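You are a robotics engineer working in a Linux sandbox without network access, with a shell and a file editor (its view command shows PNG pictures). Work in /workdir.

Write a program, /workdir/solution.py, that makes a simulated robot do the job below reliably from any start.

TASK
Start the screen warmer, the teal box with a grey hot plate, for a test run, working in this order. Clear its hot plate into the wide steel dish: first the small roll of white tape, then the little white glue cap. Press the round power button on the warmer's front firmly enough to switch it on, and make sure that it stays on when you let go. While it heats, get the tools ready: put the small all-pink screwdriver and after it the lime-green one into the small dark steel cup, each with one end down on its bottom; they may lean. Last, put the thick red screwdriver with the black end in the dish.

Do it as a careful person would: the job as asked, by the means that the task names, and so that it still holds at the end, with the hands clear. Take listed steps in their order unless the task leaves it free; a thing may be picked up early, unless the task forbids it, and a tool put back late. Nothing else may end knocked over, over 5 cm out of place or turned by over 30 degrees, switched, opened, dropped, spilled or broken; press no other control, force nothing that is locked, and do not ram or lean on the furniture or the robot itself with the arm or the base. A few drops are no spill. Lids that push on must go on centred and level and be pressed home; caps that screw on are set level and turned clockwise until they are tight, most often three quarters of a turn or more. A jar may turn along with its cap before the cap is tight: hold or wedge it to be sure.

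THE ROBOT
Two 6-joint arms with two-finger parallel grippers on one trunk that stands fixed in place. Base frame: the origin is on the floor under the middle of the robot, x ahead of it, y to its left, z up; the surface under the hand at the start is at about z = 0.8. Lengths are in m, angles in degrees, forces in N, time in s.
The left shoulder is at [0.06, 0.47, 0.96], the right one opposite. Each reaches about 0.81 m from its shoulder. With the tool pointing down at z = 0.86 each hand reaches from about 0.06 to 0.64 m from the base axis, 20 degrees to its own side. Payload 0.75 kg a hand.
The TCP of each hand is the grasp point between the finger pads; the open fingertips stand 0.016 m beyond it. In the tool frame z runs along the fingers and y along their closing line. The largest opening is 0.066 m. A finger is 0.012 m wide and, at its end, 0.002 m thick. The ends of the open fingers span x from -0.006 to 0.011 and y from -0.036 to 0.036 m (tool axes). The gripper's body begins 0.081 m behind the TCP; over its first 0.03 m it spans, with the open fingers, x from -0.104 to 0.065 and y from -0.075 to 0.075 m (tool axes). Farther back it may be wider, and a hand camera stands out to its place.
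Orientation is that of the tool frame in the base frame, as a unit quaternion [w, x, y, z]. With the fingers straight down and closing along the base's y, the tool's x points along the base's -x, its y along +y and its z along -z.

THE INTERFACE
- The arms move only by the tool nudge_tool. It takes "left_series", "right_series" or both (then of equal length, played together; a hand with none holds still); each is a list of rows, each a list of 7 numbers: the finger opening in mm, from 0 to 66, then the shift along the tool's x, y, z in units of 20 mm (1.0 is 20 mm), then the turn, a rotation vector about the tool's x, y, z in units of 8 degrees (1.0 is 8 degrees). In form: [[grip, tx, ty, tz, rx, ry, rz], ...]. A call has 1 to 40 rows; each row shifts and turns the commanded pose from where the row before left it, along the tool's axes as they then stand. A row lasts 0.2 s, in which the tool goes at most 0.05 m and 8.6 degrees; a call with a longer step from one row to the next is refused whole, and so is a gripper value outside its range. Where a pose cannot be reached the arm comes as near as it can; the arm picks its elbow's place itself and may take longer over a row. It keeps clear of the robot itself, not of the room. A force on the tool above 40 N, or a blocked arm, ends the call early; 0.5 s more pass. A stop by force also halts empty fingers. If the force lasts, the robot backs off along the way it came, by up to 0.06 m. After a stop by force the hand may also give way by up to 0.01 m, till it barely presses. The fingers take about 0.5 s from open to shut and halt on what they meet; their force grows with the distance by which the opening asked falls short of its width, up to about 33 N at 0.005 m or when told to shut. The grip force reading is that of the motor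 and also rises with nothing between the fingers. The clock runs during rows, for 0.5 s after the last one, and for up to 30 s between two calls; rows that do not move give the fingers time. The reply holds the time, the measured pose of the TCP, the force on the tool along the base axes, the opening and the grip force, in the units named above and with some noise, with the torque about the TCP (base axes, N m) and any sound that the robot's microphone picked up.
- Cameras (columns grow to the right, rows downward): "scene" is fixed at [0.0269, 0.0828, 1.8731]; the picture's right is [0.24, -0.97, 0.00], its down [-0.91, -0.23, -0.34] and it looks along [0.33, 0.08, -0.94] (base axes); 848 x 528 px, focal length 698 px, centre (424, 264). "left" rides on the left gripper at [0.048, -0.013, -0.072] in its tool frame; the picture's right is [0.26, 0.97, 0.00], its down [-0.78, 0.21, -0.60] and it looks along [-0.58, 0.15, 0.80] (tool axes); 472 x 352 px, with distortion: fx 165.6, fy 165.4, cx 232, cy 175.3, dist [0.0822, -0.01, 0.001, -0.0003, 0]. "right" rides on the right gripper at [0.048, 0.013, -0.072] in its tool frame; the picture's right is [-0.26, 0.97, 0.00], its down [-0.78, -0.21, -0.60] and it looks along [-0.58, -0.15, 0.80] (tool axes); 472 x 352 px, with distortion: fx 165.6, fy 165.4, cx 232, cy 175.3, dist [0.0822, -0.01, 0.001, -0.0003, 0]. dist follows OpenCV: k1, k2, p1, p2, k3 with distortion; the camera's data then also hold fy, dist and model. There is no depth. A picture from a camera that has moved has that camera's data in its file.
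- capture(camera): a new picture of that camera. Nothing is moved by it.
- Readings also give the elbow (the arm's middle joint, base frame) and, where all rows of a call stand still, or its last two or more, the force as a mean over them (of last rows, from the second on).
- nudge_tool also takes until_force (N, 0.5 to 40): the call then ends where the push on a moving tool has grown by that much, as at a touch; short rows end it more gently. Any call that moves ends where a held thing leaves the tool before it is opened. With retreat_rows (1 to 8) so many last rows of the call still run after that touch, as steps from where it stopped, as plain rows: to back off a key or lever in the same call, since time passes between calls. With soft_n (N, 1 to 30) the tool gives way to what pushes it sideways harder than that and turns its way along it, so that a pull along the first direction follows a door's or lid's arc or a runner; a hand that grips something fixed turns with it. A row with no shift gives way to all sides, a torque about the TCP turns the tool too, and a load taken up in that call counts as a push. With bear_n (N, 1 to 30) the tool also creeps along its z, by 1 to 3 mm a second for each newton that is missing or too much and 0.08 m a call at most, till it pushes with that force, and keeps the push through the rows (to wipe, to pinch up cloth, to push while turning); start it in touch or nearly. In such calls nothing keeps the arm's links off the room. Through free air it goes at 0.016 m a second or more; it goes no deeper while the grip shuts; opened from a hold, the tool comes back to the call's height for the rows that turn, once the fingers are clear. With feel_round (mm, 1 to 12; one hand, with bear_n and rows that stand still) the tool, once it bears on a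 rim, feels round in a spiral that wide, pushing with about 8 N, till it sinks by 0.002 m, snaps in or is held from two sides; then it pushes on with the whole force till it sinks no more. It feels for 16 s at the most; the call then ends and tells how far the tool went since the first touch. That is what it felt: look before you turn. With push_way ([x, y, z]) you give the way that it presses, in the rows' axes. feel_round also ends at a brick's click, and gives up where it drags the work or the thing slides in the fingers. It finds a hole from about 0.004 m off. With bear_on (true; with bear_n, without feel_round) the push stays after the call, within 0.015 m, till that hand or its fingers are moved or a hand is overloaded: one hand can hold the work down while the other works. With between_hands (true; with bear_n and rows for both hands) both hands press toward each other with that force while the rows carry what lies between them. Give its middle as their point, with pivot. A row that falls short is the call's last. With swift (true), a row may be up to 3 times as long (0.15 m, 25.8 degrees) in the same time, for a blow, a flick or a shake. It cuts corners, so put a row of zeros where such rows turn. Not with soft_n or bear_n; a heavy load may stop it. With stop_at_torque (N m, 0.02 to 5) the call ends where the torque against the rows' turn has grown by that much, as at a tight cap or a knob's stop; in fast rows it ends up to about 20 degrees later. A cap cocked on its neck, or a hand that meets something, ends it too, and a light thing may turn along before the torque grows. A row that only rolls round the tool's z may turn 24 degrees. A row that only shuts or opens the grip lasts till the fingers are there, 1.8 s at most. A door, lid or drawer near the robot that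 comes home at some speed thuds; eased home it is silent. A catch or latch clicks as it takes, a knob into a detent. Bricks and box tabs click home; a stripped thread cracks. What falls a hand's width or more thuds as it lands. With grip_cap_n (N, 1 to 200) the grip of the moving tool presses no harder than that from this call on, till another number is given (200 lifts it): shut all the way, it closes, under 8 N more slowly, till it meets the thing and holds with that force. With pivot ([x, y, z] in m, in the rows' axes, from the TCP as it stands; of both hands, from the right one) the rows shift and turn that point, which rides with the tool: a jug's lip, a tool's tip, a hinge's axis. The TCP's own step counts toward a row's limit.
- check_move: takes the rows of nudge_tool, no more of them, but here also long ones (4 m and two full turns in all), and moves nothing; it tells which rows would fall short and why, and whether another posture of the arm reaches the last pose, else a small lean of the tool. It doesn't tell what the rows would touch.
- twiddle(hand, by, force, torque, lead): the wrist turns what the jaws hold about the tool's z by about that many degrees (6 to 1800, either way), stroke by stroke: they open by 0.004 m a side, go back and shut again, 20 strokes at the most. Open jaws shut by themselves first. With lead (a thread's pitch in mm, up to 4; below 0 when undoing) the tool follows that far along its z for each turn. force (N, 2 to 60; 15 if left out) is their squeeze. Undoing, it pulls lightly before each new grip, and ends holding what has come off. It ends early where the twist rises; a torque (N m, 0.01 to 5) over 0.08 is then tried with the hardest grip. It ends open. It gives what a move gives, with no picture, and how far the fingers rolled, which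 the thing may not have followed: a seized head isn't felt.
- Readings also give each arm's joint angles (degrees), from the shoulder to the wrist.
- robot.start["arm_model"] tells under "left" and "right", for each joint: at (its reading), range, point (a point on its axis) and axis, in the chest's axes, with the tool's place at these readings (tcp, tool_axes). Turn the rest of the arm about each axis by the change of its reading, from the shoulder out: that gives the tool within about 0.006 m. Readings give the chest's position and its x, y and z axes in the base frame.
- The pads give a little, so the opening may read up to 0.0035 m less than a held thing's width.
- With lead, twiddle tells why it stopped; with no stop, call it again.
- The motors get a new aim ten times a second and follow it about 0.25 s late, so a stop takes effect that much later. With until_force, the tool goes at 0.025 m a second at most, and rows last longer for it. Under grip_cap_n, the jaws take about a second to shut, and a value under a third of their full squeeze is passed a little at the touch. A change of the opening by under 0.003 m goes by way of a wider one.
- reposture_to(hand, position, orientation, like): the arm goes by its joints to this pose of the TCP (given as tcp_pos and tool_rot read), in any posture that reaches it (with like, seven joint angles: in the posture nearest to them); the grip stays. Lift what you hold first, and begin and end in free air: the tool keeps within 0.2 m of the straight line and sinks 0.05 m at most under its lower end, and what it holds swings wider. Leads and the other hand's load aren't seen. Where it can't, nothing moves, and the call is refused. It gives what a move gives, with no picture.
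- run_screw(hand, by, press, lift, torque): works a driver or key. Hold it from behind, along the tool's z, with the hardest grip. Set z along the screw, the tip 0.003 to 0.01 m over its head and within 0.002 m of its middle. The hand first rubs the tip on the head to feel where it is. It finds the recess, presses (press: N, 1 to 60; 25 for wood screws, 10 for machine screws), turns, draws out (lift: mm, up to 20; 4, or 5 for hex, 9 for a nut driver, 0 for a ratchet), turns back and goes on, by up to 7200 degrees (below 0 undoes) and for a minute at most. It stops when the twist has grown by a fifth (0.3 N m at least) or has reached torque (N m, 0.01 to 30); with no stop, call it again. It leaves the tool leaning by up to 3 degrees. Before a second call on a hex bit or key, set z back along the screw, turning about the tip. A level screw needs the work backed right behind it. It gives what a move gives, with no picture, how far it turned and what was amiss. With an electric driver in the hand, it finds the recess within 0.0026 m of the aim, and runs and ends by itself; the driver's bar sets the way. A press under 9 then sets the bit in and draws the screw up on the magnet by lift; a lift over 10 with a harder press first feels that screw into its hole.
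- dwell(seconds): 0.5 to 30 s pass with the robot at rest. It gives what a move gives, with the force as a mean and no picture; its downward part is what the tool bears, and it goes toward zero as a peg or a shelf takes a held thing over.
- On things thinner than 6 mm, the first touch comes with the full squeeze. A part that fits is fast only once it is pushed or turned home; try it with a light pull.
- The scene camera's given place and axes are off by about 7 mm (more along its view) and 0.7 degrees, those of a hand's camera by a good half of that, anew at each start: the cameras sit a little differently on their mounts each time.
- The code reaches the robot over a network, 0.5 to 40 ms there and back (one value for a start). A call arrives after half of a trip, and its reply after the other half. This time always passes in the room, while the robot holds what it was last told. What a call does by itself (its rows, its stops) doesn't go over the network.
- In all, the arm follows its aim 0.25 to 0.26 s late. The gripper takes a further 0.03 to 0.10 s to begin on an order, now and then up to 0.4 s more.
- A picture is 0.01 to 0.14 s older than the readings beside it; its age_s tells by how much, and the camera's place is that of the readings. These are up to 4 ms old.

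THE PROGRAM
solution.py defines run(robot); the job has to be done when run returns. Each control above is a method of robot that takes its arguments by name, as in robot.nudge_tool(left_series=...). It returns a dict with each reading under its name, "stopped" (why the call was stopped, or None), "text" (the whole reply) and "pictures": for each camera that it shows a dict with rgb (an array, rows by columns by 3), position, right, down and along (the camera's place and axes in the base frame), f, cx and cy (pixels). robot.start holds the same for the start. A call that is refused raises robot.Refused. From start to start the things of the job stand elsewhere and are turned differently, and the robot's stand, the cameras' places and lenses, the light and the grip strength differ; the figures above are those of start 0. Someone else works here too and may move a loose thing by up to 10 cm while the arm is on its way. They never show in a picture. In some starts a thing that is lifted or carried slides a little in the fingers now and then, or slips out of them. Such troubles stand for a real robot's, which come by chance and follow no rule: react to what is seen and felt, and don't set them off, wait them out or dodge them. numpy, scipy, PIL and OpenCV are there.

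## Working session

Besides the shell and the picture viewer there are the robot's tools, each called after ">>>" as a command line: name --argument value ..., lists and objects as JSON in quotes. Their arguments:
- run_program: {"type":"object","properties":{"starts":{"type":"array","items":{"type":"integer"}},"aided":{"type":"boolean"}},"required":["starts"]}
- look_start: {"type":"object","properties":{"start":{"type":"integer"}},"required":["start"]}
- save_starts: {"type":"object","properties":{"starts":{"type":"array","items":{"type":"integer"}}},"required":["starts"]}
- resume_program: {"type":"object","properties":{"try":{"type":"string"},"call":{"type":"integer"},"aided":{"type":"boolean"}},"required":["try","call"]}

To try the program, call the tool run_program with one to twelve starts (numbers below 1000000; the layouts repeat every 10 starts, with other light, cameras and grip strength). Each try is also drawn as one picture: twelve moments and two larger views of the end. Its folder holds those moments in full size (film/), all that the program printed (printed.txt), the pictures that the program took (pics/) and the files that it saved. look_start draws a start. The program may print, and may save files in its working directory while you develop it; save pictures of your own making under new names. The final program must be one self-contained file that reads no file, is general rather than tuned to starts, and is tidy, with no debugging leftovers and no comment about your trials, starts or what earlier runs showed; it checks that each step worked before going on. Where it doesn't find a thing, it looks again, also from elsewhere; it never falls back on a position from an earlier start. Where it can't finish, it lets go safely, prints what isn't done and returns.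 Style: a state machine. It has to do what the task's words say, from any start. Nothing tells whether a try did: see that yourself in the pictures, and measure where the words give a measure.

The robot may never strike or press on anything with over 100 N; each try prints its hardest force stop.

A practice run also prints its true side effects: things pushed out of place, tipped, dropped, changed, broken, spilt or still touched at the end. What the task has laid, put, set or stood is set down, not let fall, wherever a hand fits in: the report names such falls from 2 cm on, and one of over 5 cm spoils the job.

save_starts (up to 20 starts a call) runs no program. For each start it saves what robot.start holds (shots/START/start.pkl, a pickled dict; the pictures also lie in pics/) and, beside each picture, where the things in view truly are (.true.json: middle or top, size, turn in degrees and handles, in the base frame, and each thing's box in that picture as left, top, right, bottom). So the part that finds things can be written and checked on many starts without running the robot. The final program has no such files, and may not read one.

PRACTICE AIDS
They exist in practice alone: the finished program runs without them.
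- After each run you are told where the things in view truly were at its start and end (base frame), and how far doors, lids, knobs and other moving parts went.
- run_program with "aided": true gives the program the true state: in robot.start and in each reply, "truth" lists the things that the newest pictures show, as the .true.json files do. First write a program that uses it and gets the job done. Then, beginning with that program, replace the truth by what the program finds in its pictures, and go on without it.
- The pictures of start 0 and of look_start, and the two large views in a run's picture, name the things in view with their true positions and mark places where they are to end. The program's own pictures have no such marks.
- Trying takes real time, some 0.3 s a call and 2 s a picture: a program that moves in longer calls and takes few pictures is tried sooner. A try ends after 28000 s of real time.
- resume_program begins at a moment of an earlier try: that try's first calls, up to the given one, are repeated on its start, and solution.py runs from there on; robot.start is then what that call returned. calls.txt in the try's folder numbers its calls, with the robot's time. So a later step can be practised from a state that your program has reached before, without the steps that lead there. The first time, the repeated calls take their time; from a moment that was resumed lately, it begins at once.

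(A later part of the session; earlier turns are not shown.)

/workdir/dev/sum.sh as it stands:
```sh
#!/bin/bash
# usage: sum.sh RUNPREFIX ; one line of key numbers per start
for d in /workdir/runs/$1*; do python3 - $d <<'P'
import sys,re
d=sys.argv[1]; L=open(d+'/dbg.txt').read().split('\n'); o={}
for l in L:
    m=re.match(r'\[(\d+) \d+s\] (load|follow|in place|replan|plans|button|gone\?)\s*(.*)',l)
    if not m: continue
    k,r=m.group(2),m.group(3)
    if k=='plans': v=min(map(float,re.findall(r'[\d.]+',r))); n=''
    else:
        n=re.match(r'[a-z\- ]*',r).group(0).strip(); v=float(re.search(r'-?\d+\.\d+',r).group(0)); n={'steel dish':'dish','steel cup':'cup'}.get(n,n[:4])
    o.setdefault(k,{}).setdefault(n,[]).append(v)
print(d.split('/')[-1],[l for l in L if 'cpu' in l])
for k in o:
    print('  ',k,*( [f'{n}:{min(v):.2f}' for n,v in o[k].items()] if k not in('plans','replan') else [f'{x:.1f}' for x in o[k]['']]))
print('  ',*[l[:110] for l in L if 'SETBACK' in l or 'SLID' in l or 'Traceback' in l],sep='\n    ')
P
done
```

>>> run_program --starts '[201,210,212,214,215]' --aided true

```text
start 201: the program ran to its end; ended at 685 s after 297 calls; force stops 0; side effects: none; picture: runs/018_start201/film.png
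truly, at the start (base frame, m): tape roll middle [0.425, 0.58, 0.891], turned -90.0 degrees; steel parts dish middle [0.595, -0.019, 0.821], turned -90.0 degrees; glue cap middle [0.355, 0.58, 0.895], turned -90.0 degrees; screen warmer key middle [0.313, 0.57, 0.837], slid to -0.0 (shut 0.0, open 0.002); pink screwdriver middle [0.498, -0.232, 0.806], turned 83.0 degrees; steel rinse cup middle [0.426, 0.064, 0.826], turned 59.0 degrees; green screwdriver middle [0.383, 0.239, 0.807], turned -144.0 degrees; red screwdriver middle [0.499, 0.163, 0.808], turned -104.0 degrees; screen film middle [0.344, -0.078, 0.811], turned -172.0 degrees; opened phone middle [0.344, -0.075, 0.807], turned 8.0 degrees; green swivel cap middle [0.336, 0.204, 0.81], turned to 0.0 degrees (shut 0.0, open 360.0); speaker mesh middle [0.323, -0.188, 0.803], turned -142.0 degrees; silicone repair mat middle [0.378, -0.163, 0.802], turned -90.0 degrees; phone back cover middle [0.48, -0.077, 0.808], turned 94.0 degrees; red swivel cap middle [0.43, 0.18, 0.809], turned to -0.0 degrees (shut 0.0, open 360.0); gold screwdriver middle [0.431, 0.33, 0.806], turned 11.0 degrees
truly, at the end (base frame, m): tape roll middle [0.608, 0.022, 0.821], turned -120.0 degrees; steel parts dish middle [0.595, -0.02, 0.821], turned -91.0 degrees; screen warmer key middle [0.313, 0.57, 0.837], slid to -0.0 (shut 0.0, open 0.002); pink screwdriver middle [0.424, 0.079, 0.843], turned 69.0 degrees; steel rinse cup middle [0.426, 0.064, 0.826], turned 59.0 degrees; green screwdriver middle [0.438, 0.071, 0.845], turned -7.0 degrees; red screwdriver middle [0.614, -0.013, 0.835], turned -50.0 degrees; screen warmer middle [0.39, 0.65, 0.842], turned -90.0 degrees; alcohol bottle middle [0.36, -0.494, 0.893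], turned -152.0 degrees; main board middle [0.35, -0.83, 0.801], turned -78.0 degrees; screen warmer cord middle [0.366, 0.912, 0.81]; red lead middle [0.476, -0.598, 0.805]; pliers middle [0.349, -0.958, 0.808], turned -10.0 degrees; black wrapper middle [0.437, -0.499, 0.8], its own corners [[0.398, -0.48, 0.8], [0.409, -0.534, 0.8], [0.476, -0.518, 0.8], [0.465, -0.465, 0.801]], 100% lying open
truly, parts that move: screen warmer key slides from 0 (shut) to 2 (open) mm: -0 at the start, -0 to 1.5 on the way, -0 at the end; green swivel cap turns from 0 (shut) to 360 (open) degrees: 0 at the start, 0 to 2.4 on the way, 2.4 at the end; red swivel cap turns from 0 (shut) to 360 (open) degrees: -0 at the start, -4.9 to -0 on the way, -4.9 at the end; gold swivel cap turns from 0 (shut) to 360 (open) degrees: 0.1 at the start, 0.1 to 0.1 on the way, 0.1 at the end; broad tweezer leg turns from 0 (shut) to 4 (open) degrees: -0 at the start, -0 to -0 on the way, -0 at the end; fine tweezer leg turns from 0 (shut) to 6 (open) degrees: -0 at the start, -0 to -0 on the way, -0 at the end; pink swivel cap turns from 0 (shut) to 360 (open) degrees: -0 at the start, -0.5 to -0 on the way, -0.4 at the end; battery starter key slides from 0 (shut) to 2 (open) mm: -0 at the start, -0 to -0 on the way, -0 at the end
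The job is done.

start 210: the program ran to its end; ended at 686 s after 296 calls; force stops 0; side effects: none; picture: runs/018_start210/film.png
truly, at the start (base frame, m): tape roll middle [0.425, 0.58, 0.891], turned -90.0 degrees; steel parts dish middle [0.595, -0.019, 0.821], turned -90.0 degrees; glue cap middle [0.355, 0.58, 0.895], turned -90.0 degrees; screen warmer key middle [0.313, 0.57, 0.837], slid to -0.0 (shut 0.0, open 0.002); pink screwdriver middle [0.498, -0.232, 0.806], turned 83.0 degrees; steel rinse cup middle [0.31, 0.096, 0.826], turned -158.0 degrees; green screwdriver middle [0.383, 0.239, 0.807], turned -144.0 degrees; red screwdriver middle [0.499, 0.164, 0.808], turned -104.0 degrees; bottle cap middle [0.36, -0.494, 0.98], turned -152.0 degrees; alcohol bottle middle [0.36, -0.494, 0.893], turned -152.0 degrees; microfibre cloth middle [0.438, -0.424, 0.805], its own corners [[0.376, -0.418, 0.803], [0.391, -0.463, 0.804], [0.496, -0.44, 0.806], [0.473, -0.374, 0.803]], 44% lying open; black wrapper middle [0.437, -0.499, 0.8], its own corners [[0.399, -0.48, 0.8], [0.409, -0.534, 0.8], [0.476, -0.518, 0.8], [0.465, -0.465, 0.801]], 100% lying open; camera module middle [0.475, -0.449, 0.806], turned -115.0 degrees; broad tweezer leg middle [0.362, -0.365, 0.81], turned to -0.0 degrees (shut 0.0, open 4.0); old battery middle [0.49, -0.432, 0.802], turned -124.0 degrees; broad tweezers middle [0.36, -0.367, 0.806], turned -125.0 degrees
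truly, at the end (base frame, m): tape roll middle [0.555, -0.035, 0.821], turned 109.0 degrees; steel parts dish middle [0.594, -0.018, 0.821], turned -91.0 degrees; screen warmer key middle [0.314, 0.57, 0.837], slid to -0.0 (shut 0.0, open 0.002); pink screwdriver middle [0.325, 0.091, 0.843], turned 60.0 degrees; steel rinse cup middle [0.31, 0.096, 0.826], turned -158.0 degrees; green screwdriver middle [0.321, 0.104, 0.845], turned 78.0 degrees; red screwdriver middle [0.603, -0.038, 0.835], turned -152.0 degrees; bottle cap middle [0.36, -0.494, 0.98], turned -152.0 degrees; screen warmer middle [0.391, 0.65, 0.842], turned -90.0 degrees; alcohol bottle middle [0.36, -0.494, 0.893], turned -152.0 degrees; main board middle [0.35, -0.83, 0.801], turned -78.0 degrees; screen warmer cord middle [0.366, 0.913, 0.81]; red lead middle [0.476, -0.598, 0.805]; pliers middle [0.35, -0.958, 0.808], turned -10.0 degrees; black wrapper middle [0.437, -0.499, 0.8], its own corners [[0.399, -0.48, 0.8], [0.409, -0.534, 0.8], [0.476, -0.518, 0.8], [0.465, -0.465, 0.801]], 100% lying open
truly, parts that move: screen warmer key slides from 0 (shut) to 2 (open) mm: -0 at the start, -0 to 1.5 on the way, -0 at the end; broad tweezer leg turns from 0 (shut) to 4 (open) degrees: -0 at the start, -0 to -0 on the way, -0 at the end; green swivel cap turns from 0 (shut) to 360 (open) degrees: 0 at the start, -2.6 to 0 on the way, -2.5 at the end; gold swivel cap turns from 0 (shut) to 360 (open) degrees: 0.1 at the start, 0.1 to 0.1 on the way, 0.1 at the end; red swivel cap turns from 0 (shut) to 360 (open) degrees: -0 at the start, -0 to 3.2 on the way, 3.2 at the end; fine tweezer leg turns from 0 (shut) to 6 (open) degrees: -0 at the start, -0 to -0 on the way, -0 at the end; pink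 swivel cap turns from 0 (shut) to 360 (open) degrees: -0 at the start, -0.2 to -0 on the way, -0 at the end; battery starter key slides from 0 (shut) to 2 (open) mm: -0 at the start, -0 to -0 on the way, -0 at the end
The job is done.

start 212: the program ran to its end; ended at 667 s after 286 calls; force stops 0; side effects: none; picture: runs/018_start212/film.png
truly, at the start (base frame, m): tape roll middle [0.425, 0.58, 0.891], turned -90.0 degrees; steel parts dish middle [0.595, -0.019, 0.821], turned -90.0 degrees; glue cap middle [0.355, 0.58, 0.895], turned -90.0 degrees; screen warmer key middle [0.313, 0.57, 0.837], slid to -0.0 (shut 0.0, open 0.002); pink screwdriver middle [0.498, -0.232, 0.806], turned 83.0 degrees; steel rinse cup middle [0.414, 0.087, 0.826], turned -110.0 degrees; green screwdriver middle [0.383, 0.239, 0.807], turned -144.0 degrees; red screwdriver middle [0.499, 0.164, 0.808], turned -104.0 degrees; bottle cap middle [0.36, -0.494, 0.98], turned -152.0 degrees; alcohol bottle middle [0.36, -0.494, 0.893], turned -152.0 degrees; microfibre cloth middle [0.438, -0.424, 0.805], its own corners [[0.376, -0.418, 0.803], [0.391, -0.463, 0.804], [0.496, -0.44, 0.806], [0.473, -0.374, 0.803]], 44% lying open; black wrapper middle [0.437, -0.499, 0.8], its own corners [[0.399, -0.48, 0.8], [0.409, -0.534, 0.8], [0.476, -0.518, 0.8], [0.465, -0.465, 0.801]], 100% lying open; camera module middle [0.475, -0.449, 0.806], turned -115.0 degrees; broad tweezer leg middle [0.362, -0.365, 0.81], turned to -0.0 degrees (shut 0.0, open 4.0); old battery middle [0.49, -0.432, 0.802], turned -124.0 degrees; broad tweezers middle [0.36, -0.367, 0.806], turned -125.0 degrees
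truly, at the end (base frame, m): tape roll middle [0.559, -0.04, 0.821], turned 112.0 degrees; steel parts dish middle [0.596, -0.018, 0.821], turned -89.0 degrees; glue cap middle [0.596, 0.014, 0.825], turned -23.0 degrees; screen warmer key middle [0.313, 0.57, 0.837], slid to -0.0 (shut 0.0, open 0.002); pink screwdriver middle [0.421, 0.101, 0.843], turned 49.0 degrees; steel rinse cup middle [0.414, 0.087, 0.826], turned -110.0 degrees; green screwdriver middle [0.428, 0.088, 0.845], turned -44.0 degrees; red screwdriver middle [0.611, -0.025, 0.835], turned -11.0 degrees; screen warmer middle [0.39, 0.65, 0.842], turned -90.0 degrees; alcohol bottle middle [0.36, -0.494, 0.893], turned -152.0 degrees; main board middle [0.35, -0.83, 0.801], turned -78.0 degrees; screen warmer cord middle [0.366, 0.913, 0.81]; red lead middle [0.476, -0.598, 0.805]; pliers middle [0.35, -0.958, 0.808], turned -10.0 degrees; black wrapper middle [0.437, -0.499, 0.8], its own corners [[0.399, -0.48, 0.8], [0.409, -0.534, 0.8], [0.476, -0.518, 0.8], [0.465, -0.465, 0.801]], 100% lying open
truly, parts that move: screen warmer key slides from 0 (shut) to 2 (open) mm: -0 at the start, -0 to 1.5 on the way, -0 at the end; broad tweezer leg turns from 0 (shut) to 4 (open) degrees: -0 at the start, -0 to -0 on the way, -0 at the end; gold swivel cap turns from 0 (shut) to 360 (open) degrees: 0.1 at the start, 0.1 to 0.1 on the way, 0.1 at the end; green swivel cap turns from 0 (shut) to 360 (open) degrees: 0 at the start, 0 to 2.4 on the way, 2.3 at the end; red swivel cap turns from 0 (shut) to 360 (open) degrees: -0 at the start, -2.3 to -0 on the way, -1.6 at the end; fine tweezer leg turns from 0 (shut) to 6 (open) degrees: -0 at the start, -0 to -0 on the way, -0 at the end; pink swivel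 cap turns from 0 (shut) to 360 (open) degrees: -0 at the start, -3.5 to -0 on the way, -3.5 at the end; battery starter key slides from 0 (shut) to 2 (open) mm: -0 at the start, -0 to -0 on the way, -0 at the end
The job is done.

start 214: the program ran to its end; ended at 713 s after 307 calls; force stops 0; side effects: none; picture: runs/018_start214/film.png
truly, at the start (base frame, m): tape roll middle [0.425, 0.58, 0.891], turned -90.0 degrees; steel parts dish middle [0.595, -0.019, 0.821], turned -90.0 degrees; screen warmer key middle [0.313, 0.57, 0.837], slid to -0.0 (shut 0.0, open 0.002); pink screwdriver middle [0.498, -0.232, 0.806], turned 83.0 degrees; steel rinse cup middle [0.439, 0.067, 0.826], turned 26.0 degrees; green screwdriver middle [0.383, 0.239, 0.807], turned -144.0 degrees; red screwdriver middle [0.499, 0.164, 0.808], turned -104.0 degrees; bottle cap middle [0.36, -0.494, 0.98], turned -152.0 degrees; alcohol bottle middle [0.36, -0.494, 0.893], turned -152.0 degrees; microfibre cloth middle [0.438, -0.424, 0.805], its own corners [[0.376, -0.418, 0.803], [0.391, -0.463, 0.804], [0.496, -0.44, 0.806], [0.473, -0.374, 0.803]], 44% lying open; black wrapper middle [0.437, -0.499, 0.8], its own corners [[0.399, -0.48, 0.8], [0.409, -0.534, 0.8], [0.476, -0.518, 0.8], [0.465, -0.465, 0.801]], 100% lying open; camera module middle [0.475, -0.449, 0.806], turned -115.0 degrees; broad tweezer leg middle [0.362, -0.365, 0.81], turned to -0.0 degrees (shut 0.0, open 4.0); old battery middle [0.49, -0.432, 0.802], turned -124.0 degrees; broad tweezers middle [0.36, -0.367, 0.806], turned -125.0 degrees; fine tweezers middle [0.429, -0.351, 0.804], turned -19.0 degrees
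truly, at the end (base frame, m): tape roll middle [0.618, 0.02, 0.821], turned 107.0 degrees; steel parts dish middle [0.594, -0.018, 0.821], turned -89.0 degrees; screen warmer key middle [0.313, 0.57, 0.837], slid to -0.0 (shut 0.0, open 0.002); pink screwdriver middle [0.446, 0.08, 0.843], turned 91.0 degrees; steel rinse cup middle [0.439, 0.067, 0.826], turned 26.0 degrees; green screwdriver middle [0.433, 0.055, 0.845], turned -137.0 degrees; red screwdriver middle [0.602, -0.034, 0.835], turned -139.0 degrees; screen warmer middle [0.39, 0.65, 0.842], turned -90.0 degrees; main board middle [0.35, -0.83, 0.801], turned -78.0 degrees; screen warmer cord middle [0.366, 0.913, 0.81]; red lead middle [0.476, -0.598, 0.805]; pliers middle [0.35, -0.958, 0.808], turned -10.0 degrees
truly, parts that move: screen warmer key slides from 0 (shut) to 2 (open) mm: -0 at the start, -0 to 1.5 on the way, -0 at the end; broad tweezer leg turns from 0 (shut) to 4 (open) degrees: -0 at the start, -0 to -0 on the way, -0 at the end; green swivel cap turns from 0 (shut) to 360 (open) degrees: 0 at the start, 0 to 0.6 on the way, 0.6 at the end; gold swivel cap turns from 0 (shut) to 360 (open) degrees: 0.1 at the start, 0.1 to 0.1 on the way, 0.1 at the end; fine tweezer leg turns from 0 (shut) to 6 (open) degrees: -0 at the start, -0 to -0 on the way, -0 at the end; pink swivel cap turns from 0 (shut) to 360 (open) degrees: -0 at the start, -2.6 to -0 on the way, -2.4 at the end; battery starter key slides from 0 (shut) to 2 (open) mm: -0 at the start, -0 to -0 on the way, -0 at the end; cover glass slides from 0 (shut) to 6 (open) mm: 0 at the start, 0 to 0 on the way, 0 at the end
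The job is done.

start 215: the program ran to its end; ended at 678 s after 288 calls; force stops 0; side effects: none; picture: runs/018_start215/film.png
truly, at the start (base frame, m): tape roll middle [0.425, 0.58, 0.891], turned -90.0 degrees; steel parts dish middle [0.595, -0.019, 0.821], turned -90.0 degrees; glue cap middle [0.355, 0.58, 0.895], turned -90.0 degrees; screen warmer key middle [0.313, 0.57, 0.837], slid to -0.0 (shut 0.0, open 0.002); pink screwdriver middle [0.498, -0.232, 0.806], turned 83.0 degrees; steel rinse cup middle [0.336, 0.101, 0.826], turned -19.0 degrees; green screwdriver middle [0.383, 0.239, 0.807], turned -144.0 degrees; red screwdriver middle [0.499, 0.164, 0.808], turned -104.0 degrees; bottle cap middle [0.36, -0.494, 0.98], turned -152.0 degrees; alcohol bottle middle [0.36, -0.494, 0.893], turned -152.0 degrees; microfibre cloth middle [0.438, -0.424, 0.805], its own corners [[0.376, -0.418, 0.803], [0.391, -0.463, 0.804], [0.496, -0.44, 0.806], [0.473, -0.374, 0.803]], 44% lying open; black wrapper middle [0.437, -0.499, 0.8], its own corners [[0.399, -0.48, 0.8], [0.409, -0.534, 0.8], [0.476, -0.518, 0.8], [0.465, -0.465, 0.801]], 100% lying open; camera module middle [0.475, -0.449, 0.806], turned -115.0 degrees; broad tweezer leg middle [0.362, -0.365, 0.81], turned to -0.0 degrees (shut 0.0, open 4.0); old battery middle [0.49, -0.432, 0.802], turned -124.0 degrees; broad tweezers middle [0.36, -0.367, 0.806], turned -125.0 degrees
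truly, at the end (base frame, m): tape roll middle [0.571, -0.013, 0.821], turned 113.0 degrees; steel parts dish middle [0.594, -0.018, 0.821], turned -90.0 degrees; screen warmer key middle [0.314, 0.57, 0.837], slid to -0.0 (shut 0.0, open 0.002); pink screwdriver middle [0.348, 0.107, 0.843], turned -3.0 degrees; steel rinse cup middle [0.336, 0.101, 0.826], turned -19.0 degrees; green screwdriver middle [0.346, 0.091, 0.845], turned 2.0 degrees; red screwdriver middle [0.606, -0.046, 0.835], turned -125.0 degrees; screen warmer middle [0.391, 0.65, 0.842], turned -90.0 degrees; alcohol bottle middle [0.36, -0.494, 0.893], turned -152.0 degrees; main board middle [0.35, -0.83, 0.801], turned -78.0 degrees; screen warmer cord middle [0.366, 0.913, 0.81]; red lead middle [0.476, -0.598, 0.805]; pliers middle [0.35, -0.958, 0.808], turned -10.0 degrees
truly, parts that move: screen warmer key slides from 0 (shut) to 2 (open) mm: -0 at the start, -0 to 1.5 on the way, -0 at the end; broad tweezer leg turns from 0 (shut) to 4 (open) degrees: -0 at the start, -0 to -0 on the way, -0 at the end; green swivel cap turns from 0 (shut) to 360 (open) degrees: 0 at the start, 0 to 0.5 on the way, 0.4 at the end; gold swivel cap turns from 0 (shut) to 360 (open) degrees: 0.1 at the start, 0.1 to 0.1 on the way, 0.1 at the end; red swivel cap turns from 0 (shut) to 360 (open) degrees: -0 at the start, -0.2 to 2.9 on the way, 2.9 at the end; fine tweezer leg turns from 0 (shut) to 6 (open) degrees: -0 at the start, -0 to -0 on the way, -0 at the end; pink swivel cap turns from 0 (shut) to 360 (open) degrees: -0 at the start, -2.1 to -0 on the way, -2 at the end; battery starter key slides from 0 (shut) to 2 (open) mm: -0 at the start, -0 to -0 on the way, -0 at the end
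The job is done.
```

```bash
cd /workdir && bash dev/sum.sh 018 && ls runs/018_start201 runs/018_start201/film && ls runs/018_start201/pics | tail -22 | tr '\n' ' ' && cat dev/truth.py && cat dev/rec.py
```

```text
018_start201 ['[297 685s] cpu 122.035388766']
   gone? dish:0.42 cup:0.41 pink:0.50 lime:0.48 red :0.38 scre:0.72
   in place tape:0.03 dish:0.50 glue:0.51 pink:0.60 cup:0.43 lime:0.56 red :0.49
   plans 2.8 2.8 0.7 1.0 1.2
   follow tape:0.59 dish:0.58 glue:0.66 pink:0.68 cup:0.60 lime:0.66 red :0.55
   load tape:0.53 pink:0.61 lime:0.58 red :0.54
   replan 2.2 2.7 0.5 0.9 0.7
   button :0.69
  
018_start210 ['[296 686s] cpu 150.382545908']
   gone? dish:0.45 cup:0.37 pink:0.40 lime:0.49 red :0.27 scre:0.46
   in place tape:0.03 dish:0.52 glue:0.52 pink:0.39 cup:0.44 lime:0.59 red :0.46
   plans 2.7 2.3 0.5 0.8 0.5
   follow tape:0.60 dish:0.61 glue:0.65 pink:0.66 cup:0.51 lime:0.65 red :0.54
   load tape:0.45 pink:0.41 lime:0.56 red :0.46
   replan 2.4 1.9 0.3 0.7 0.3
   button :0.70
  
018_start212 ['[286 667s] cpu 121.273333835']
   gone? dish:0.50 cup:0.49 pink:0.55 lime:0.54 red :0.43 scre:0.67
   in place tape:0.05 dish:0.53 glue:0.54 pink:0.57 cup:0.36 lime:0.54 red :0.49
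   plans 2.9 3.5 0.6 1.0 0.8
   follow tape:0.59 dish:0.56 glue:0.63 pink:0.67 cup:0.62 lime:0.64 red :0.41
   load tape:0.52 pink:0.58 lime:0.57 red :0.31
   replan 2.3 3.1 0.4 0.9 0.2
   button :0.69
  
018_start214 ['[307 713s] cpu 126.09015222800001']
   gone? scre:0.63 dish:0.40 cup:0.45 pink:0.50 lime:0.47 red :0.24
   in place tape:0.02 dish:0.54 glue:0.51 pink:0.46 cup:0.48 lime:0.57 red :0.48
   plans 2.8 3.9 0.7 1.1 0.6
   follow tape:0.63 dish:0.57 glue:0.62 pink:0.65 cup:0.50 lime:0.63 red :0.54
   load tape:0.59 pink:0.47 lime:0.56 red :0.47
   replan 2.4 3.4 0.5 1.0 0.3
   button :0.68
  
018_start215 ['[288 678s] cpu 114.474368589']
   gone? dish:0.43 cup:0.43 pink:0.53 lime:0.50 red :0.38 scre:0.64
   in place tape:0.49 dish:0.51 glue:0.47 pink:0.57 cup:0.36 lime:0.59 red :0.46
   plans 2.7 2.8 0.6 0.8 1.4
   follow tape:0.59 dish:0.58 glue:0.63 pink:0.68 cup:0.50 lime:0.64 red :0.45
   load tape:0.57 pink:0.42 lime:0.61 red :0.32
   replan 2.2 2.5 0.3 0.7 1.1
   button :0.69
  
runs/018_start201:
calls.txt
dbg.txt
film
film.png
log.pkl
pics
printed.txt
solution.py

runs/018_start201/film:
00_0s.png
01_44s.png
02_120s.png
03_172s.png
04_230s.png
05_286s.png
06_332s.png
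07_418s.png
08_535s.png
09_585s.png
10_652s.png
11_685s.png
298_scene.json 298_scene.png 300_left.json 300_left.png 301_left.json 301_left.png 313_left.json 313_left.png 317_left.json 317_left.png 318_scene.json 318_scene.png 320_left.json 320_left.png 322_left.json 322_left.png 323_scene.json 323_scene.png 325_left.json 325_left.png 327_left.json 327_left.png exec(open('/workdir/dev/lib.py').read())
d=pickle.load(open(glob.glob(f'/workdir/runs/{sys.argv[1]}*/log.pkl')[0],'rb')); pat=sys.argv[2].split(','); a,b=map(int,sys.argv[3:5]); last={}
for i,(n,k,r) in enumerate(d['calls']):
    if a<=i+1<=b:
        for t in r.get('truth',[]):
            if any(p in t['name'] for p in pat):
                s=(t['centre'],t.get('tilt'),t.get('yaw'),t.get('foot_top_z'),t.get('now'))
                if last.get(t['name'])!=s: print(i+1,t['name'][:12],*s)
                last[t['name']]=s


# ---- development only
import pickle as _pickle, time as _time, traceback as _tb, builtins as _bi
_DBG=open('dbg.txt','w'); _STASH=[]; _CLOCK=[0,0]
def dbg(*a):
    with np.printoptions(suppress=True,precision=4,linewidth=220): _bi.print(f'[{_CLOCK[0]} {_CLOCK[1]:.0f}s]',*a,file=_DBG,flush=True)
def dbg_match(shape,holder,matches,views):
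    pose,q=max(matches,key=lambda m:m[1]); _STASH.append((shape.name,pose,q,[v.index for v in views]))
    dbg('match',shape.name,'on',holder and holder.name,round(q,2),None if pose is None else (pose[:3,3],pose[:3,2].round(2)),[v.index for v in views][-4:])
class _Rec:
    def __init__(s,r): s.r=r; s.start=r.start; s.Refused=r.Refused; s.calls=[]
    def __getattr__(s,n):
        def f(**k):
            out=getattr(s.r,n)(**k); _CLOCK[0]+=1; _CLOCK[1]=out.get('clock',_CLOCK[1])
            s.calls.append((n,k,{a:b for a,b in out.items() if a!='pictures'}))
            if out['stopped']: dbg('STOPPED',n,out['stopped'])
            extra=[l for l in out['text'].split('\n') if 'sound' in l or 'heard' in l or 'micro' in l]
            if extra: dbg('SOUND',extra)
            return out
        return f
_VIEWS=[]
_look=Rig.look
def _look2(self,camera,*a,**k):
    v=_look(self,camera,*a,**k)
    _VIEWS.append(dict(call=_CLOCK[0],cam=camera,view=v,readings={a:b for a,b in self.readings.items() if a not in('pictures','text','arm_model')},cal=self.calibration.values.copy()))
    v.index=len(_VIEWS)-1
    return v
Rig.look=_look2
_run=run
def run(robot):
    r=_Rec(robot); t=_time.process_time()
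    try: _run(r)
    except BaseException:
        dbg(_tb.format_exc()); raise
    finally:
        dbg('cpu',_time.process_time()-t)
        vs=[]
        for x in _VIEWS:
            d={k:v for k,v in x['view'].__dict__.items() if k in('camera','rgb','read_pose','pose','focal','centre','distortion','joints','index')}
            d['clear']=np.packbits(x['view'].clear>0.5); vs.append(dict(x,view=d))
        _pickle.dump(dict(start={k:v for k,v in robot.start.items() if k!='pictures'},calls=r.calls,views=vs,stash=_STASH),open('log.pkl','wb'))
```

View /workdir/runs/018_start201/film.png

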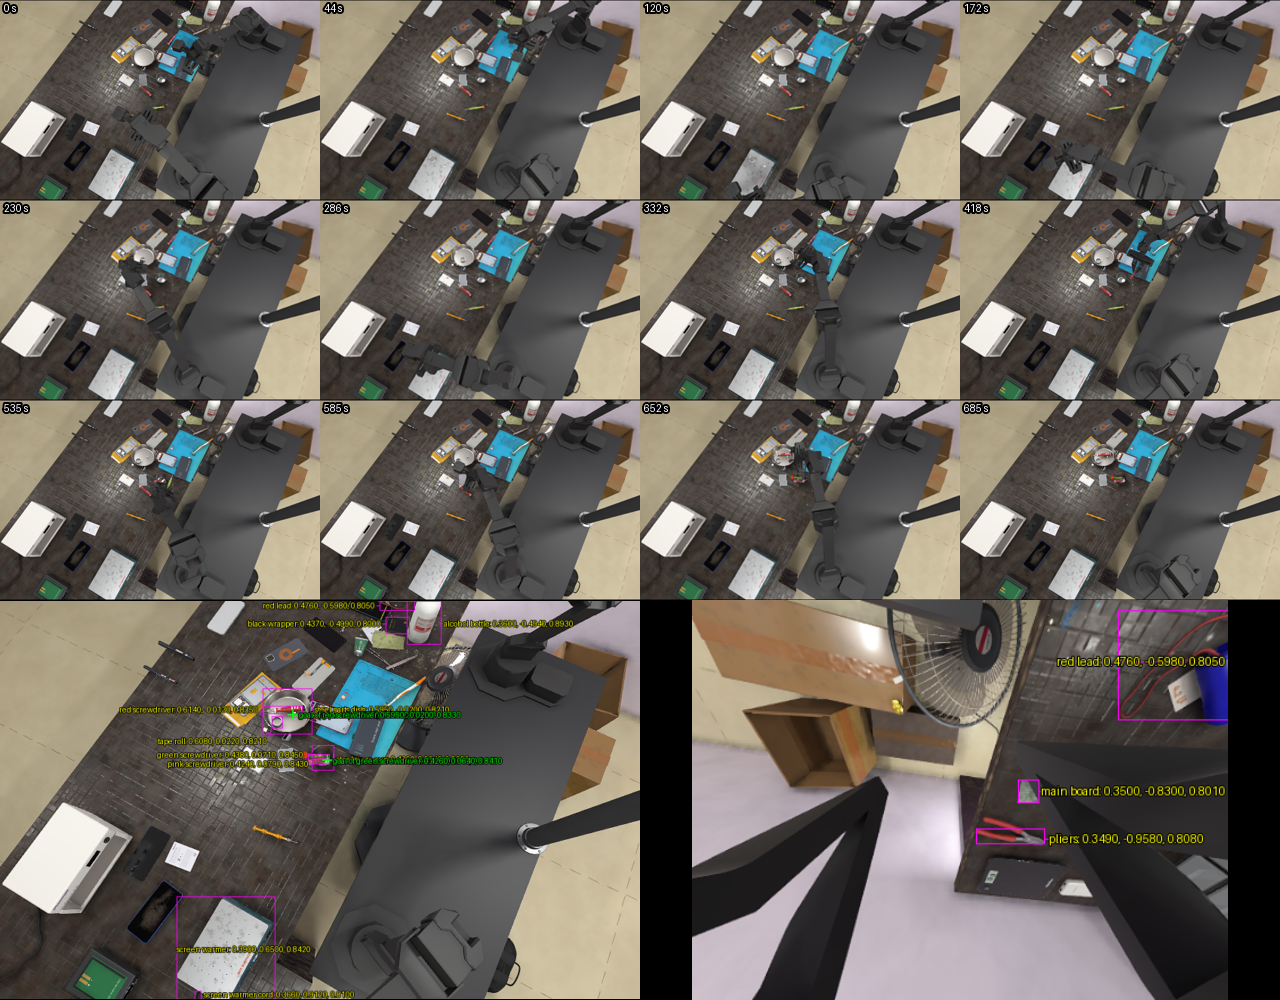

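```bash
cd /workdir && grep -n "in place tape" runs/018_start201/dbg.txt | head -20; for s in 201 210 212 214 215; do echo == $s; python3 dev/truth.py 018_start$s "glue cap,tape roll" 60 400 | awk '{k=$2; a[k]=a[k] "\n" $0} END {for (k in a) print a[k]}' | cut -c1-100 | awk 'NF' | awk '{l[$2]=l[$2] "|" $1 " " $4 $5 $6 " " $7} END {for(k in l) print k, substr(l[k], length(l[k])-150)}'; done
```

```text
79:[63 172s] in place tape roll 0.54 [-0.3398  0.0704 -0.1524]
161:[137 332s] in place tape roll 0.03 [-0.7605 -3.0213 -2.7676]
339:[287 655s] in place tape roll 0.5 [-0.1041  0.1644 -0.6061]
== 201
tape 85 [0.589,0.003,0.835] 1|86 [0.588,0.002,0.824] 1|87 [0.588,0.002,0.823] 1|89 [0.588,0.003,0.821] 0|128 [0.607,0.024,0.821] 0|129 [0.608,0.022,0.821] 0
glue 9,-0.026,0.841] 1|125 [0.571,-0.026,0.84] 1|126 [0.571,-0.025,0.825] 1|127 [0.572,-0.025,0.825] 1|128 [0.571,-0.025,0.825] 0|129 [0.571,-0.025,0.825] 0
== 210
tape .573,-0.014,0.839] 0|76 [0.571,-0.013,0.827] 0|77 [0.571,-0.014,0.828] 0|78 [0.571,-0.014,0.829] 0|79 [0.571,-0.014,0.821] 0|119 [0.555,-0.035,0.821] 0
glue 2|114 [0.601,0.005,0.863] 2|115 [0.6,0.005,0.861] 2|116 [0.598,0.007,0.841] 2|117 [0.6,0.005,0.829] 2|118 [0.601,0.005,0.828] 2|119 [0.6,0.006,0.825] 0
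== 212
tape [0.576,-0.013,0.83] 1|75 [0.575,-0.012,0.831] 0|76 [0.576,-0.012,0.831] 0|77 [0.576,-0.013,0.821] 0|119 [0.557,-0.04,0.821] 0|120 [0.559,-0.04,0.821] 0
glue 4 [0.597,0.014,0.848] 0|115 [0.596,0.017,0.84] 1|116 [0.597,0.015,0.844] 0|117 [0.596,0.014,0.83] 0|119 [0.596,0.014,0.825] 0|120 [0.596,0.014,0.825] 0
== 214
tape 837] 0|89 [0.587,0.002,0.835] 0|90 [0.586,0.0,0.822] 0|91 [0.585,0.0,0.822] 0|92 [0.586,0.0,0.821] 0|133 [0.617,0.021,0.822] 0|134 [0.618,0.02,0.821] 0
glue 63,-0.026,0.858] 1|128 [0.56,-0.025,0.842] 0|129 [0.561,-0.024,0.841] 0|130 [0.563,-0.026,0.83] 1|131 [0.562,-0.026,0.829] 0|133 [0.562,-0.026,0.825] 0
== 215
tape 574,-0.014,0.854] 0|74 [0.573,-0.014,0.836] 0|75 [0.573,-0.013,0.821] 0|77 [0.572,-0.013,0.821] 0|119 [0.571,-0.013,0.822] 1|120 [0.571,-0.013,0.821] 0
glue 2|115 [0.599,0.008,0.839] 1|116 [0.601,0.008,0.843] 1|117 [0.6,0.008,0.828] 1|118 [0.6,0.008,0.827] 1|119 [0.599,0.008,0.825] 1|120 [0.6,0.008,0.825] 0
```

```bash
cd /workdir && cat dev/src/07*.py
```

```text
# -------------------------------------------------------------------------- perception

# The share of a shape's least merit that will do where the thing is bound to be.
LEEWAY = 0.63


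@functools.lru_cache(maxsize=64)
def cue_image(view, cue, blur):
    """A view's edges, as doubled angles with a length up to 1, or its likeness to a colour."""
    if blur:
        image = cv2.GaussianBlur(cue_image(view, cue, 0), None, blur)
        return image * np.float32(np.hypot(1, blur / 2)) if cue == "edge" else image
    image = cv2.GaussianBlur(view.rgb.astype(np.float32) / 255, None, 0.6)
    if cue == "edge":
        image = np.sqrt(image + 0.02)
        dx, dy = (cv2.Sobel(image, -1, *order, scale=1 / 8) for order in ((1, 0), (0, 1)))
        xx, yy, xy = (np.mean(p, axis=2) * view.clear for p in (dx * dx, dy * dy, dx * dy))
        scale = 0.6 * (xx + yy) + cv2.GaussianBlur(xx + yy, None, 2) + 0.004**2
        return cv2.GaussianBlur(np.dstack([yy - xx, -2 * xy]) / scale[..., None], None, 0.5)
    grey = cv2.cvtColor(image, cv2.COLOR_RGB2GRAY)
    if cue == "around":
        return cv2.resize(ndimage.percentile_filter(grey[1::3, 1::3], 78, 11), grey.shape[::-1])
    if cue == "gleam":
        excess = grey / (cue_image(view, "around", 0) + 0.01) - 1
        return cue_image(view, "white", 0) * np.clip(excess / 0.1, 0, 1)
    hsv = cv2.split(cv2.cvtColor(image, cv2.COLOR_RGB2HSV))
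    hsv = (np.where(hsv[0] > 270, hsv[0] - 360, hsv[0]), *hsv[1:])
    likeness = view.clear
    for values, (low, high), softness in zip(hsv, COLOURS[cue], (10, 0.15, 0.1)):
        inside = np.minimum(values - low, high - values) / softness
        likeness = likeness * np.clip(inside + 0.5, 0, 1)
    return likeness


def evidence(shape, poses, view, blur):
    """For each pose: the agreement of edges and of colours, and the share of each in view."""
    camera = np.einsum("ni,nij->nj", view.position - poses[:, :3, 3], poses[:, :3, :3])
    if shape.round:
        spin = rotation(heading_of(camera)[:, None] * UP)
        poses = make_pose(poses[:, :3, 3], poses[:, :3, :3] @ spin)
        camera = np.einsum("ni,nij->nj", camera, spin)
    blur = blur / np.median(view.pixel_size(poses[:, :3, 3]))
    blur = 0 if blur < 0.7 else min(2 ** round(np.log2(blur)), 8)
    sums = np.zeros((3, 2, len(poses)))
    for cue, marks in shape.marks.items():
        points, values, *normals = marks.transpose(1, 0, 2)
        facing = np.maximum(*(camera @ n.T - np.sum(n * points, axis=1) for n in normals)) > 0
        if cue == "gleam":
            facing &= poses[:, 2, :3] @ normals[0].T > 0.5
        pixels = view.project(carry(poses, points))
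        seen = facing * lookup(view.clear, pixels)
        found = lookup(cue_image(view, cue, blur), pixels)
        if cue == "gleam":
            # Nothing can outshine a glare, so there the outline has to do.
            seen *= lookup(cue_image(view, "around", 0), pixels) < 0.9
        if cue == "edge":
            run = view.project(carry(poses, points + 0.5 * MM * values)) - pixels
            x, y = run[..., 0], run[..., 1]
            found = (found[..., 0] * (x * x - y * y) + found[..., 1] * 2 * x * y)
            found, weight = found / (x * x + y * y + 1e-9), np.ones(len(points))
        else:
            found, weight = found * values[:, 0], np.maximum(values[:, 0], 0)
        sums[:, int(cue != "edge")] += np.sum(found * seen, 1), seen @ weight, facing @ weight
    return sums[:2] / np.maximum(sums[2], 1)


def weigh(shape, poses, views, blur=0.0):
    """The evidence of all views together; nearer views count for more."""
    total = np.zeros((2, 2, len(poses)))
    for view in views:
        pixels = view.project(poses[:, :3, 3])
        margin = shape.size / view.pixel_size(poses[:, :3, 3])
        size = np.array(view.clear.shape[::-1]) / 2
        shown = np.flatnonzero(np.max(np.abs(pixels - size) - size, axis=1) < margin.clip(0, 200))
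        for first in range(0, len(shown), 500):
            some = shown[first : first + 500]
            weight = MM / np.maximum(view.pixel_size(poses[some, :3, 3]), 0.7 * MM)
            total[..., some] += evidence(shape, poses[some], view, blur) * weight
    return total


def merit(shape, poses, views, blur=0.0):
    """The mean agreement, toned down where little of the thing is seen.

    In sharp pictures a colour counts only as far as the outline bears it out.
    """
    agreement, seen = weigh(shape, poses, views, blur)
    seen += min(0.05 + 0.1 * len(views), 0.4)
    outline = agreement[0] / seen[0]
    if len(shape.marks) == 1:
        return outline
    return np.minimum(agreement.sum(axis=0) / seen.sum(axis=0), 1.0 if blur else 2 * outline)


def refine(shape, pose, views, freedom, stiffness=0.004):
    """The pose near this one that fits the views best.

    Each row of the freedom is a change of pose of about the size that is to be expected.
    """
    shares, spread = np.zeros(len(freedom)), 1.0
    for blur in (min(2.5 * MM, shape.radius / 4), 1.0 * MM, 0.0):
        def score(trials):
            poses = nudged(pose, trials @ freedom)
            return merit(shape, poses, views, blur) - stiffness * np.sum(trials**2, axis=1)

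        shares, best = maximise(score, shares, spread, rounds=5, count=64)
        spread *= 0.45
    return nudged(pose, shares @ freedom), best


def resting(shape, places, heading, lean):
    """Poses in which the shape's lower end is at these places and just touches down."""
    axes = axis_axes(heading, lean)
    middle = places + axes[..., 2] * np.sign(axes[..., 2:, 2].round(6)) * shape.length / 2
    middle[..., 2] = places[..., 2] + shape.depth_below(lean)
    return make_pose(middle, axes)


def showing_colour(shape, poses, views):
    """Those of the poses at which some view shows the shape's main colour."""
    if shape.colour is None:
        return poses
    points = carry(poses, shape.probe[None])[:, 0]
    likeness = [view.sample(cue_image(view, shape.colour, 1), points) for view in views]
    return poses[np.max(likeness, axis=0) > 0.3]


def best_match(shape, seeds, views, freedom, tries=4):
    """Refines the most promising seeds; gives the best pose and its merit."""
    if not len(seeds):
        return None, 0.0
    blur = 1.2 * MM if shape is CAP else max(2.5 * MM, shape.radius / 25)
    merits = merit(shape, seeds, views, blur)
    matches = []
    for _ in range(tries):
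        seed = seeds[np.argmax(merits)]
        matches.append(refine(shape, seed, views, freedom(shape, seed)))
        apart = np.linalg.norm(seeds[:, :3, 3] - seed[:3, 3], axis=1) / shape.size
        turned = np.linalg.norm(seeds[:, :3, 2] - seed[:3, 2], axis=1)
        merits[apart + turned < 0.6] = -1
    return max(matches, key=lambda match: match[1])


def match_load(shape, tool, held, view):
    """The pose of a held thing in the tool frame, where it has plainly slid or swivelled.

    One view says little about the pose, so the old one stands unless it is clearly worse.
    """
    freedom = np.zeros((5, 6))
    freedom[:3, :3] = tool[:3, :3].T * [[3 * MM], [MM], [2 * MM]]
    freedom[3:, 3:] = tool[:3, 1:3].T * [[3 * DEG], [DEG]]
    old, old_merit = refine(shape, tool @ held, [view], freedom / 2)
    slide, swivel = grid(span(0.3 * shape.length, 4 * MM), span(80 * DEG, 8 * DEG))
    swivel = rotation(swivel[:, None] * (0, 1, 0))
    seeds = tool @ make_pose(TIP - swivel @ TIP, swivel) @ held
    seeds = shifted(seeds, slide[:, None] * seeds[:, :3, 2])
    new, new_merit = best_match(shape, seeds, [view], lambda *_: freedom, tries=3)
    # A pose that hides behind the fingers fits easily; it has to explain more as well.
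    shown = evidence(shape, np.array([old, new]), view, 0)[0].sum(axis=0)
    dbg('load', shape.name, round(old_merit, 2), round(new_merit, 2), shown, difference(np.linalg.inv(tool) @ new, held) / ([MM] * 3 + [DEG] * 3), view.index)
    _STASH.append((shape.name, tool @ held, -2, [view.index]))
    if new_merit > max(old_merit + 0.12, 0.42) and shown[1] > 1.2 * shown[0]:
        dbg('SLID')
        return np.linalg.inv(tool) @ new
    return held


class Bench:
    """Where the things were last seen, and what room they leave."""

    LOW, HIGH = np.array([0.15, -0.85]), np.array([0.85, 0.95])

    def __init__(self):
        self.table = NOMINAL_TABLE_Z
        self.poses = {}
        self.doubted = set()
        self.first_view = None

    def knows(self, shape):
        return shape in self.poses and shape not in self.doubted

    def middle(self, shape):
        return self.poses[shape][:3, 3]

    def close_to(self, shape, pose):
        return np.linalg.norm(pose[:3, 3] - self.middle(shape)) < 0.3 * shape.length

    def local(self, shape, points):
        return (points - self.middle(shape)) @ self.poses[shape][:3, :3]

    def over(self, holder, points):
        """Tells which points are above the warmer or within a vessel's rim."""
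        if holder not in self.poses:
            return np.zeros(points.shape[:-1], bool)
        flat = self.local(holder, points)[..., :2]
        if holder is WARMER:
            return np.all(np.abs(flat) < WARMER.PLATE[:2], axis=-1)
        return np.linalg.norm(flat, axis=-1) < holder.radius

    def holders(self):
        return [holder for holder in (WARMER, DISH, CUP) if holder in self.poses]

    def holder_at(self, place):
        """The warmer or vessel that a thing at this place rests in, or None for the table."""
        return next((holder for holder in self.holders() if self.over(holder, place)), None)

    def ground(self, points):
        """The height of what a thing would rest on at these places."""
        height = np.full(points.shape[:-1], self.table)
        for holder in self.holders():
            height[self.over(holder, points)] = self.middle(holder)[2] + holder.floor
        return height

    def distance(self, points, shapes):
        """For each set of points, its least distance from these shapes, up to 0.1 m."""
        nearest = np.full(points.shape[:-2], 0.1)
        for shape in shapes:
            size = np.hypot(shape.radius, shape.length / 2)
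            offset = points - self.middle(shape)
            near = np.einsum("...i,...i", offset, offset) < (size + 0.05) ** 2
            distance = np.full(near.shape, 0.1)
            distance[near] = shape.distance(self.local(shape, points[near]))
            nearest = np.minimum(nearest, distance.min(axis=-1))
        return nearest

    def seeds(self, shape, holder, upright, centre, reach):
        """Batches of poses in which the shape might rest there, near the centre if given."""
        step = 10 * MM if shape is WARMER else 2 * MM if shape is CAP else 4 * MM
        low, high = self.LOW, self.HIGH
        if centre is not None:
            low, high = centre[:2] - reach, centre[:2] + reach
        places = Sheet(low, high, self.table, step).points()
        if isinstance(shape, Solid):
            places[:, 2] = self.ground(places)
            places = places[self.over(holder, places) if holder else places[:, 2] == self.table]
        headings, leans = [0.0], [0.0]
        if shape is WARMER:
            headings = np.arange(90, 270, 6) * DEG
        elif not upright:
            headings = np.arange(0, 360, 10 if shape.slender else 24) * DEG
            leans = [90 * DEG if shape.slender else shape.lying]
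            if shape.slender and isinstance(holder, Vessel):
                leans = holder.leans
        for heading, lean in itertools.product(headings, leans):
            yield resting(shape, places, heading, lean)

    @staticmethod
    def freedom(shape, pose, view=None):
        """The ways in which a resting thing may differ from the pose that stands for it.

        Given a single view, they are only those that it shows well.
        """
        shifts, turns = np.diag([3 * MM, 3 * MM, 2.5 * MM]), []
        if view is not None:
            shifts = 3 * MM * np.linalg.svd([view.position - pose[:3, 3]])[2][1:]
        leaning = lean_of(pose) > 5 * DEG
        if leaning or shape is WARMER:
            turns.append((4 if shape is WARMER or shape.slender else 12) * DEG * UP)
        if leaning and view is None:
            turns.append(4 * DEG * unit(np.cross(UP, pose[:3, 2])))
        return block_diag(shifts, np.reshape(turns, (-1, 3)))

    def unhidden(self, shape, holder, views):
        """The views with those bodies masked that would hide the shape where it rests."""
        if isinstance(shape, Vessel):
            others = [thing for thing in self.contents(shape) if thing.slender]
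        elif isinstance(holder, Vessel):
            return [v.without(holder.near_wall(self.poses[holder], v.position)) for v in views]
        elif holder or shape is WARMER:
            return views
        else:
            others = self.holders()
        bodies = [carry(self.poses[other], other.hull) for other in others]
        return [view.without(bodies) for view in views]

    def newly_there(self, poses, views):
        """Drops the poses at which the scene camera sees no change since the start."""
        points = poses[:, :3, 3]
        for view in views:
            if view.camera == "scene":
                change = cv2.blur(cv2.absdiff(view.rgb, self.first_view.rgb), (3, 3)).max(axis=2)
                seen = view.sample(view.clear * self.first_view.clear, points) > 0.9
                return poses[~seen | (view.sample(change, points) > 20)]
        return poses

    def match_on(self, shape, holder, views, centre=None, reach=0.0):
        """The best pose of the shape on this ground, and its merit.

        A small thing on its side fits more by chance, and has to fit better for that.
        """
        clear, matches = self.unhidden(shape, holder, views), []
        small = shape in (TAPE, CAP)
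        for upright in (True, False) if small else (not shape.slender,):
            batches = self.seeds(shape, holder, upright, centre, reach)
            seeds = np.concatenate([showing_colour(shape, batch, clear) for batch in batches])
            if small and holder is None:
                seeds = self.newly_there(seeds, views)
            if isinstance(holder, Vessel):
                room = holder.room_inside(self.local(holder, carry(seeds, shape.spine)))
                seeds = seeds[room.min(axis=1) > 0]
            pose, quality = best_match(shape, seeds, clear, self.freedom)
            matches.append((pose, quality - 0.1 * (small and not upright)))
        dbg_match(shape, holder, matches, views)
        return max(matches, key=lambda match: match[1])

    def match_in_place(self, shape, views):
        """The best pose of the shape close to where it was last seen, and its merit."""
        pose = self.poses[shape]
        freedom = self.freedom(shape, pose, views[0] if len(views) == 1 else None)
        views = self.unhidden(shape, self.holder_at(pose[:3, 3]), views)
        return refine(shape, pose, views, freedom)

    def match(self, shape, views, centre=None, reach=0.13, elsewhere=True):
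        """A pose of the shape that fits the views, or else the best there is, and its merit.

        A loose thing is looked for on the same ground as the centre, and only then elsewhere.
        The place where it was last seen is favoured, unless that is in doubt.
        """
        expected, others = None, []
        if isinstance(shape, Solid):
            expected = None if centre is None else self.holder_at(centre)
            others = [h for h in (None, *self.holders()) if elsewhere and h is not expected]
        matches = [self.match_on(shape, expected, views, centre, reach)]
        if self.knows(shape):
            matches.append(self.match_in_place(shape, views))
            dbg('in place', shape.name, round(matches[1][1], 2), (matches[1][0] - self.poses[shape])[:3, 3] / MM)
            matches = [
                (pose, quality + 0.05 * self.close_to(shape, pose))
                for pose, quality in matches if pose is not None
            ]
        if centre is None or max(match[1] for match in matches) < shape.least_merit:
            matches += [self.match_on(shape, holder, views, centre, reach) for holder in others]
        return max(matches, key=lambda match: match[1])

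    def contents(self, holder):
        things = [shape for shape in self.poses if isinstance(shape, Solid)]
        return [thing for thing in things if self.holder_at(self.middle(thing)) is holder]

    def settle(self, thing):
        """Brings a thing to rest on the ground, whose height is better known than its own."""
        pose, place = self.poses[thing], self.middle(thing).copy()
        lean = thing.lying if thing.slender or lean_of(pose) > 45 * DEG else 0.0
        place[2] = self.ground(place[None])[0] + thing.depth_below(lean)
        if pose[2, 3] < place[2] + 6 * MM and not isinstance(self.holder_at(place), Vessel):
            self.poses[thing] = make_pose(place, axis_axes(heading_of(pose[:3, 2]), lean))

    def note(self, shape, pose, quality, leeway=1.0):
        """Takes the pose over if it is good enough, and else doubts the old one.

        A vessel takes its contents along.
        """
        if quality < leeway * shape.least_merit:
            self.doubted.add(shape)
            return False
        self.doubted.discard(shape)
        for thing in self.contents(shape):
            shift = (pose[:3, 3] - self.middle(shape)) * (1, 1, 0)
            self.poses[thing] = shifted(self.poses[thing], shift)
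        self.poses[shape] = pose
        return True

    def update(self, shape, views, centre=None, reach=0.13):
        """Notes where the shape is if the views show it well enough; tells whether they do."""
        return self.note(shape, *self.match(shape, views, centre, reach))

    def seen_in(self, thing, vessel, views, leeway=1.0):
        """Notes how the thing lies in the vessel; tells whether it is seen to rest there."""
        match = self.match(thing, views, self.middle(vessel), vessel.radius, elsewhere=False)
        return self.note(thing, *match, leeway) and self.rests_in(thing, vessel)

    def follow(self, shape, view):
        """Brings the shape's place up to date; tells whether the view shows it still there.

        The cap gets some leeway, as a single view shows little of it on a glaring plate.
        """
        pose, quality = self.match_in_place(shape, [view])
        dbg('follow', shape.name, round(quality, 2), (pose - self.poses[shape])[:3, 3] / MM, view.index)
        _STASH.append((shape.name, pose, quality, [view.index]))
        return self.note(shape, pose, quality, LEEWAY if shape is CAP else 1.0)

    def gone(self, shape, view):
        """Tells whether the view has the shape's place in plain sight, without the shape."""
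        pose = self.poses[shape]
        clear = self.unhidden(shape, self.holder_at(pose[:3, 3]), [view])[0]
        if evidence(shape, pose[None], clear, 0)[1, 0, 0] < 0.6:
            return False
        quality = self.match_in_place(shape, [view])[1]
        dbg('gone?', shape.name, round(quality, 2), view.index)
        return quality < 0.85 * shape.least_merit

    def rests_in(self, thing, vessel):
        """Tells whether the thing is within the vessel, with its lowest part on the bottom."""
        skin = self.local(vessel, carry(self.poses[thing], thing.skin))
        lowest = skin[np.argmin(skin[:, 2])]
        return np.hypot(*lowest[:2]) < vessel.radius and lowest[2] < vessel.floor + 10 * MM

    def match_button(self, views):
        """The button's pose on the warmer's front, and its merit."""
        warmer = self.poses[WARMER]
        places = np.column_stack(grid(
            WARMER.BODY[0] + Button.STANDOFF, span(0.1, 2 * MM), span(0.026, 2 * MM)
        ))
        seeds = warmer @ make_pose(places, axis_axes(0.0, 90 * DEG))
        freedom = np.hstack([seeds[0, :3, :3].T, np.zeros((3, 3))]) * [[2 * MM], [2 * MM], [MM]]
        return best_match(BUTTON, seeds, views, lambda *_: freedom)


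def display_lit(button, view):
    """Tells whether bright digits show in the display that lies beside the button."""
    points = carry(button, Button.DISPLAY)
    seen = view.sample(view.clear, points) > 0.9
    if seen.mean() < 0.6:
        raise Setback("the warmer's display is hidden")
    brightness = view.sample(view.rgb, points)[seen].max(axis=1).astype(float)
    dbg('display', np.percentile(brightness, [10, 50, 90, 95]), view.index)
    dark, bright = np.percentile(brightness, (10, 90))
    return bright > dark + 70
```

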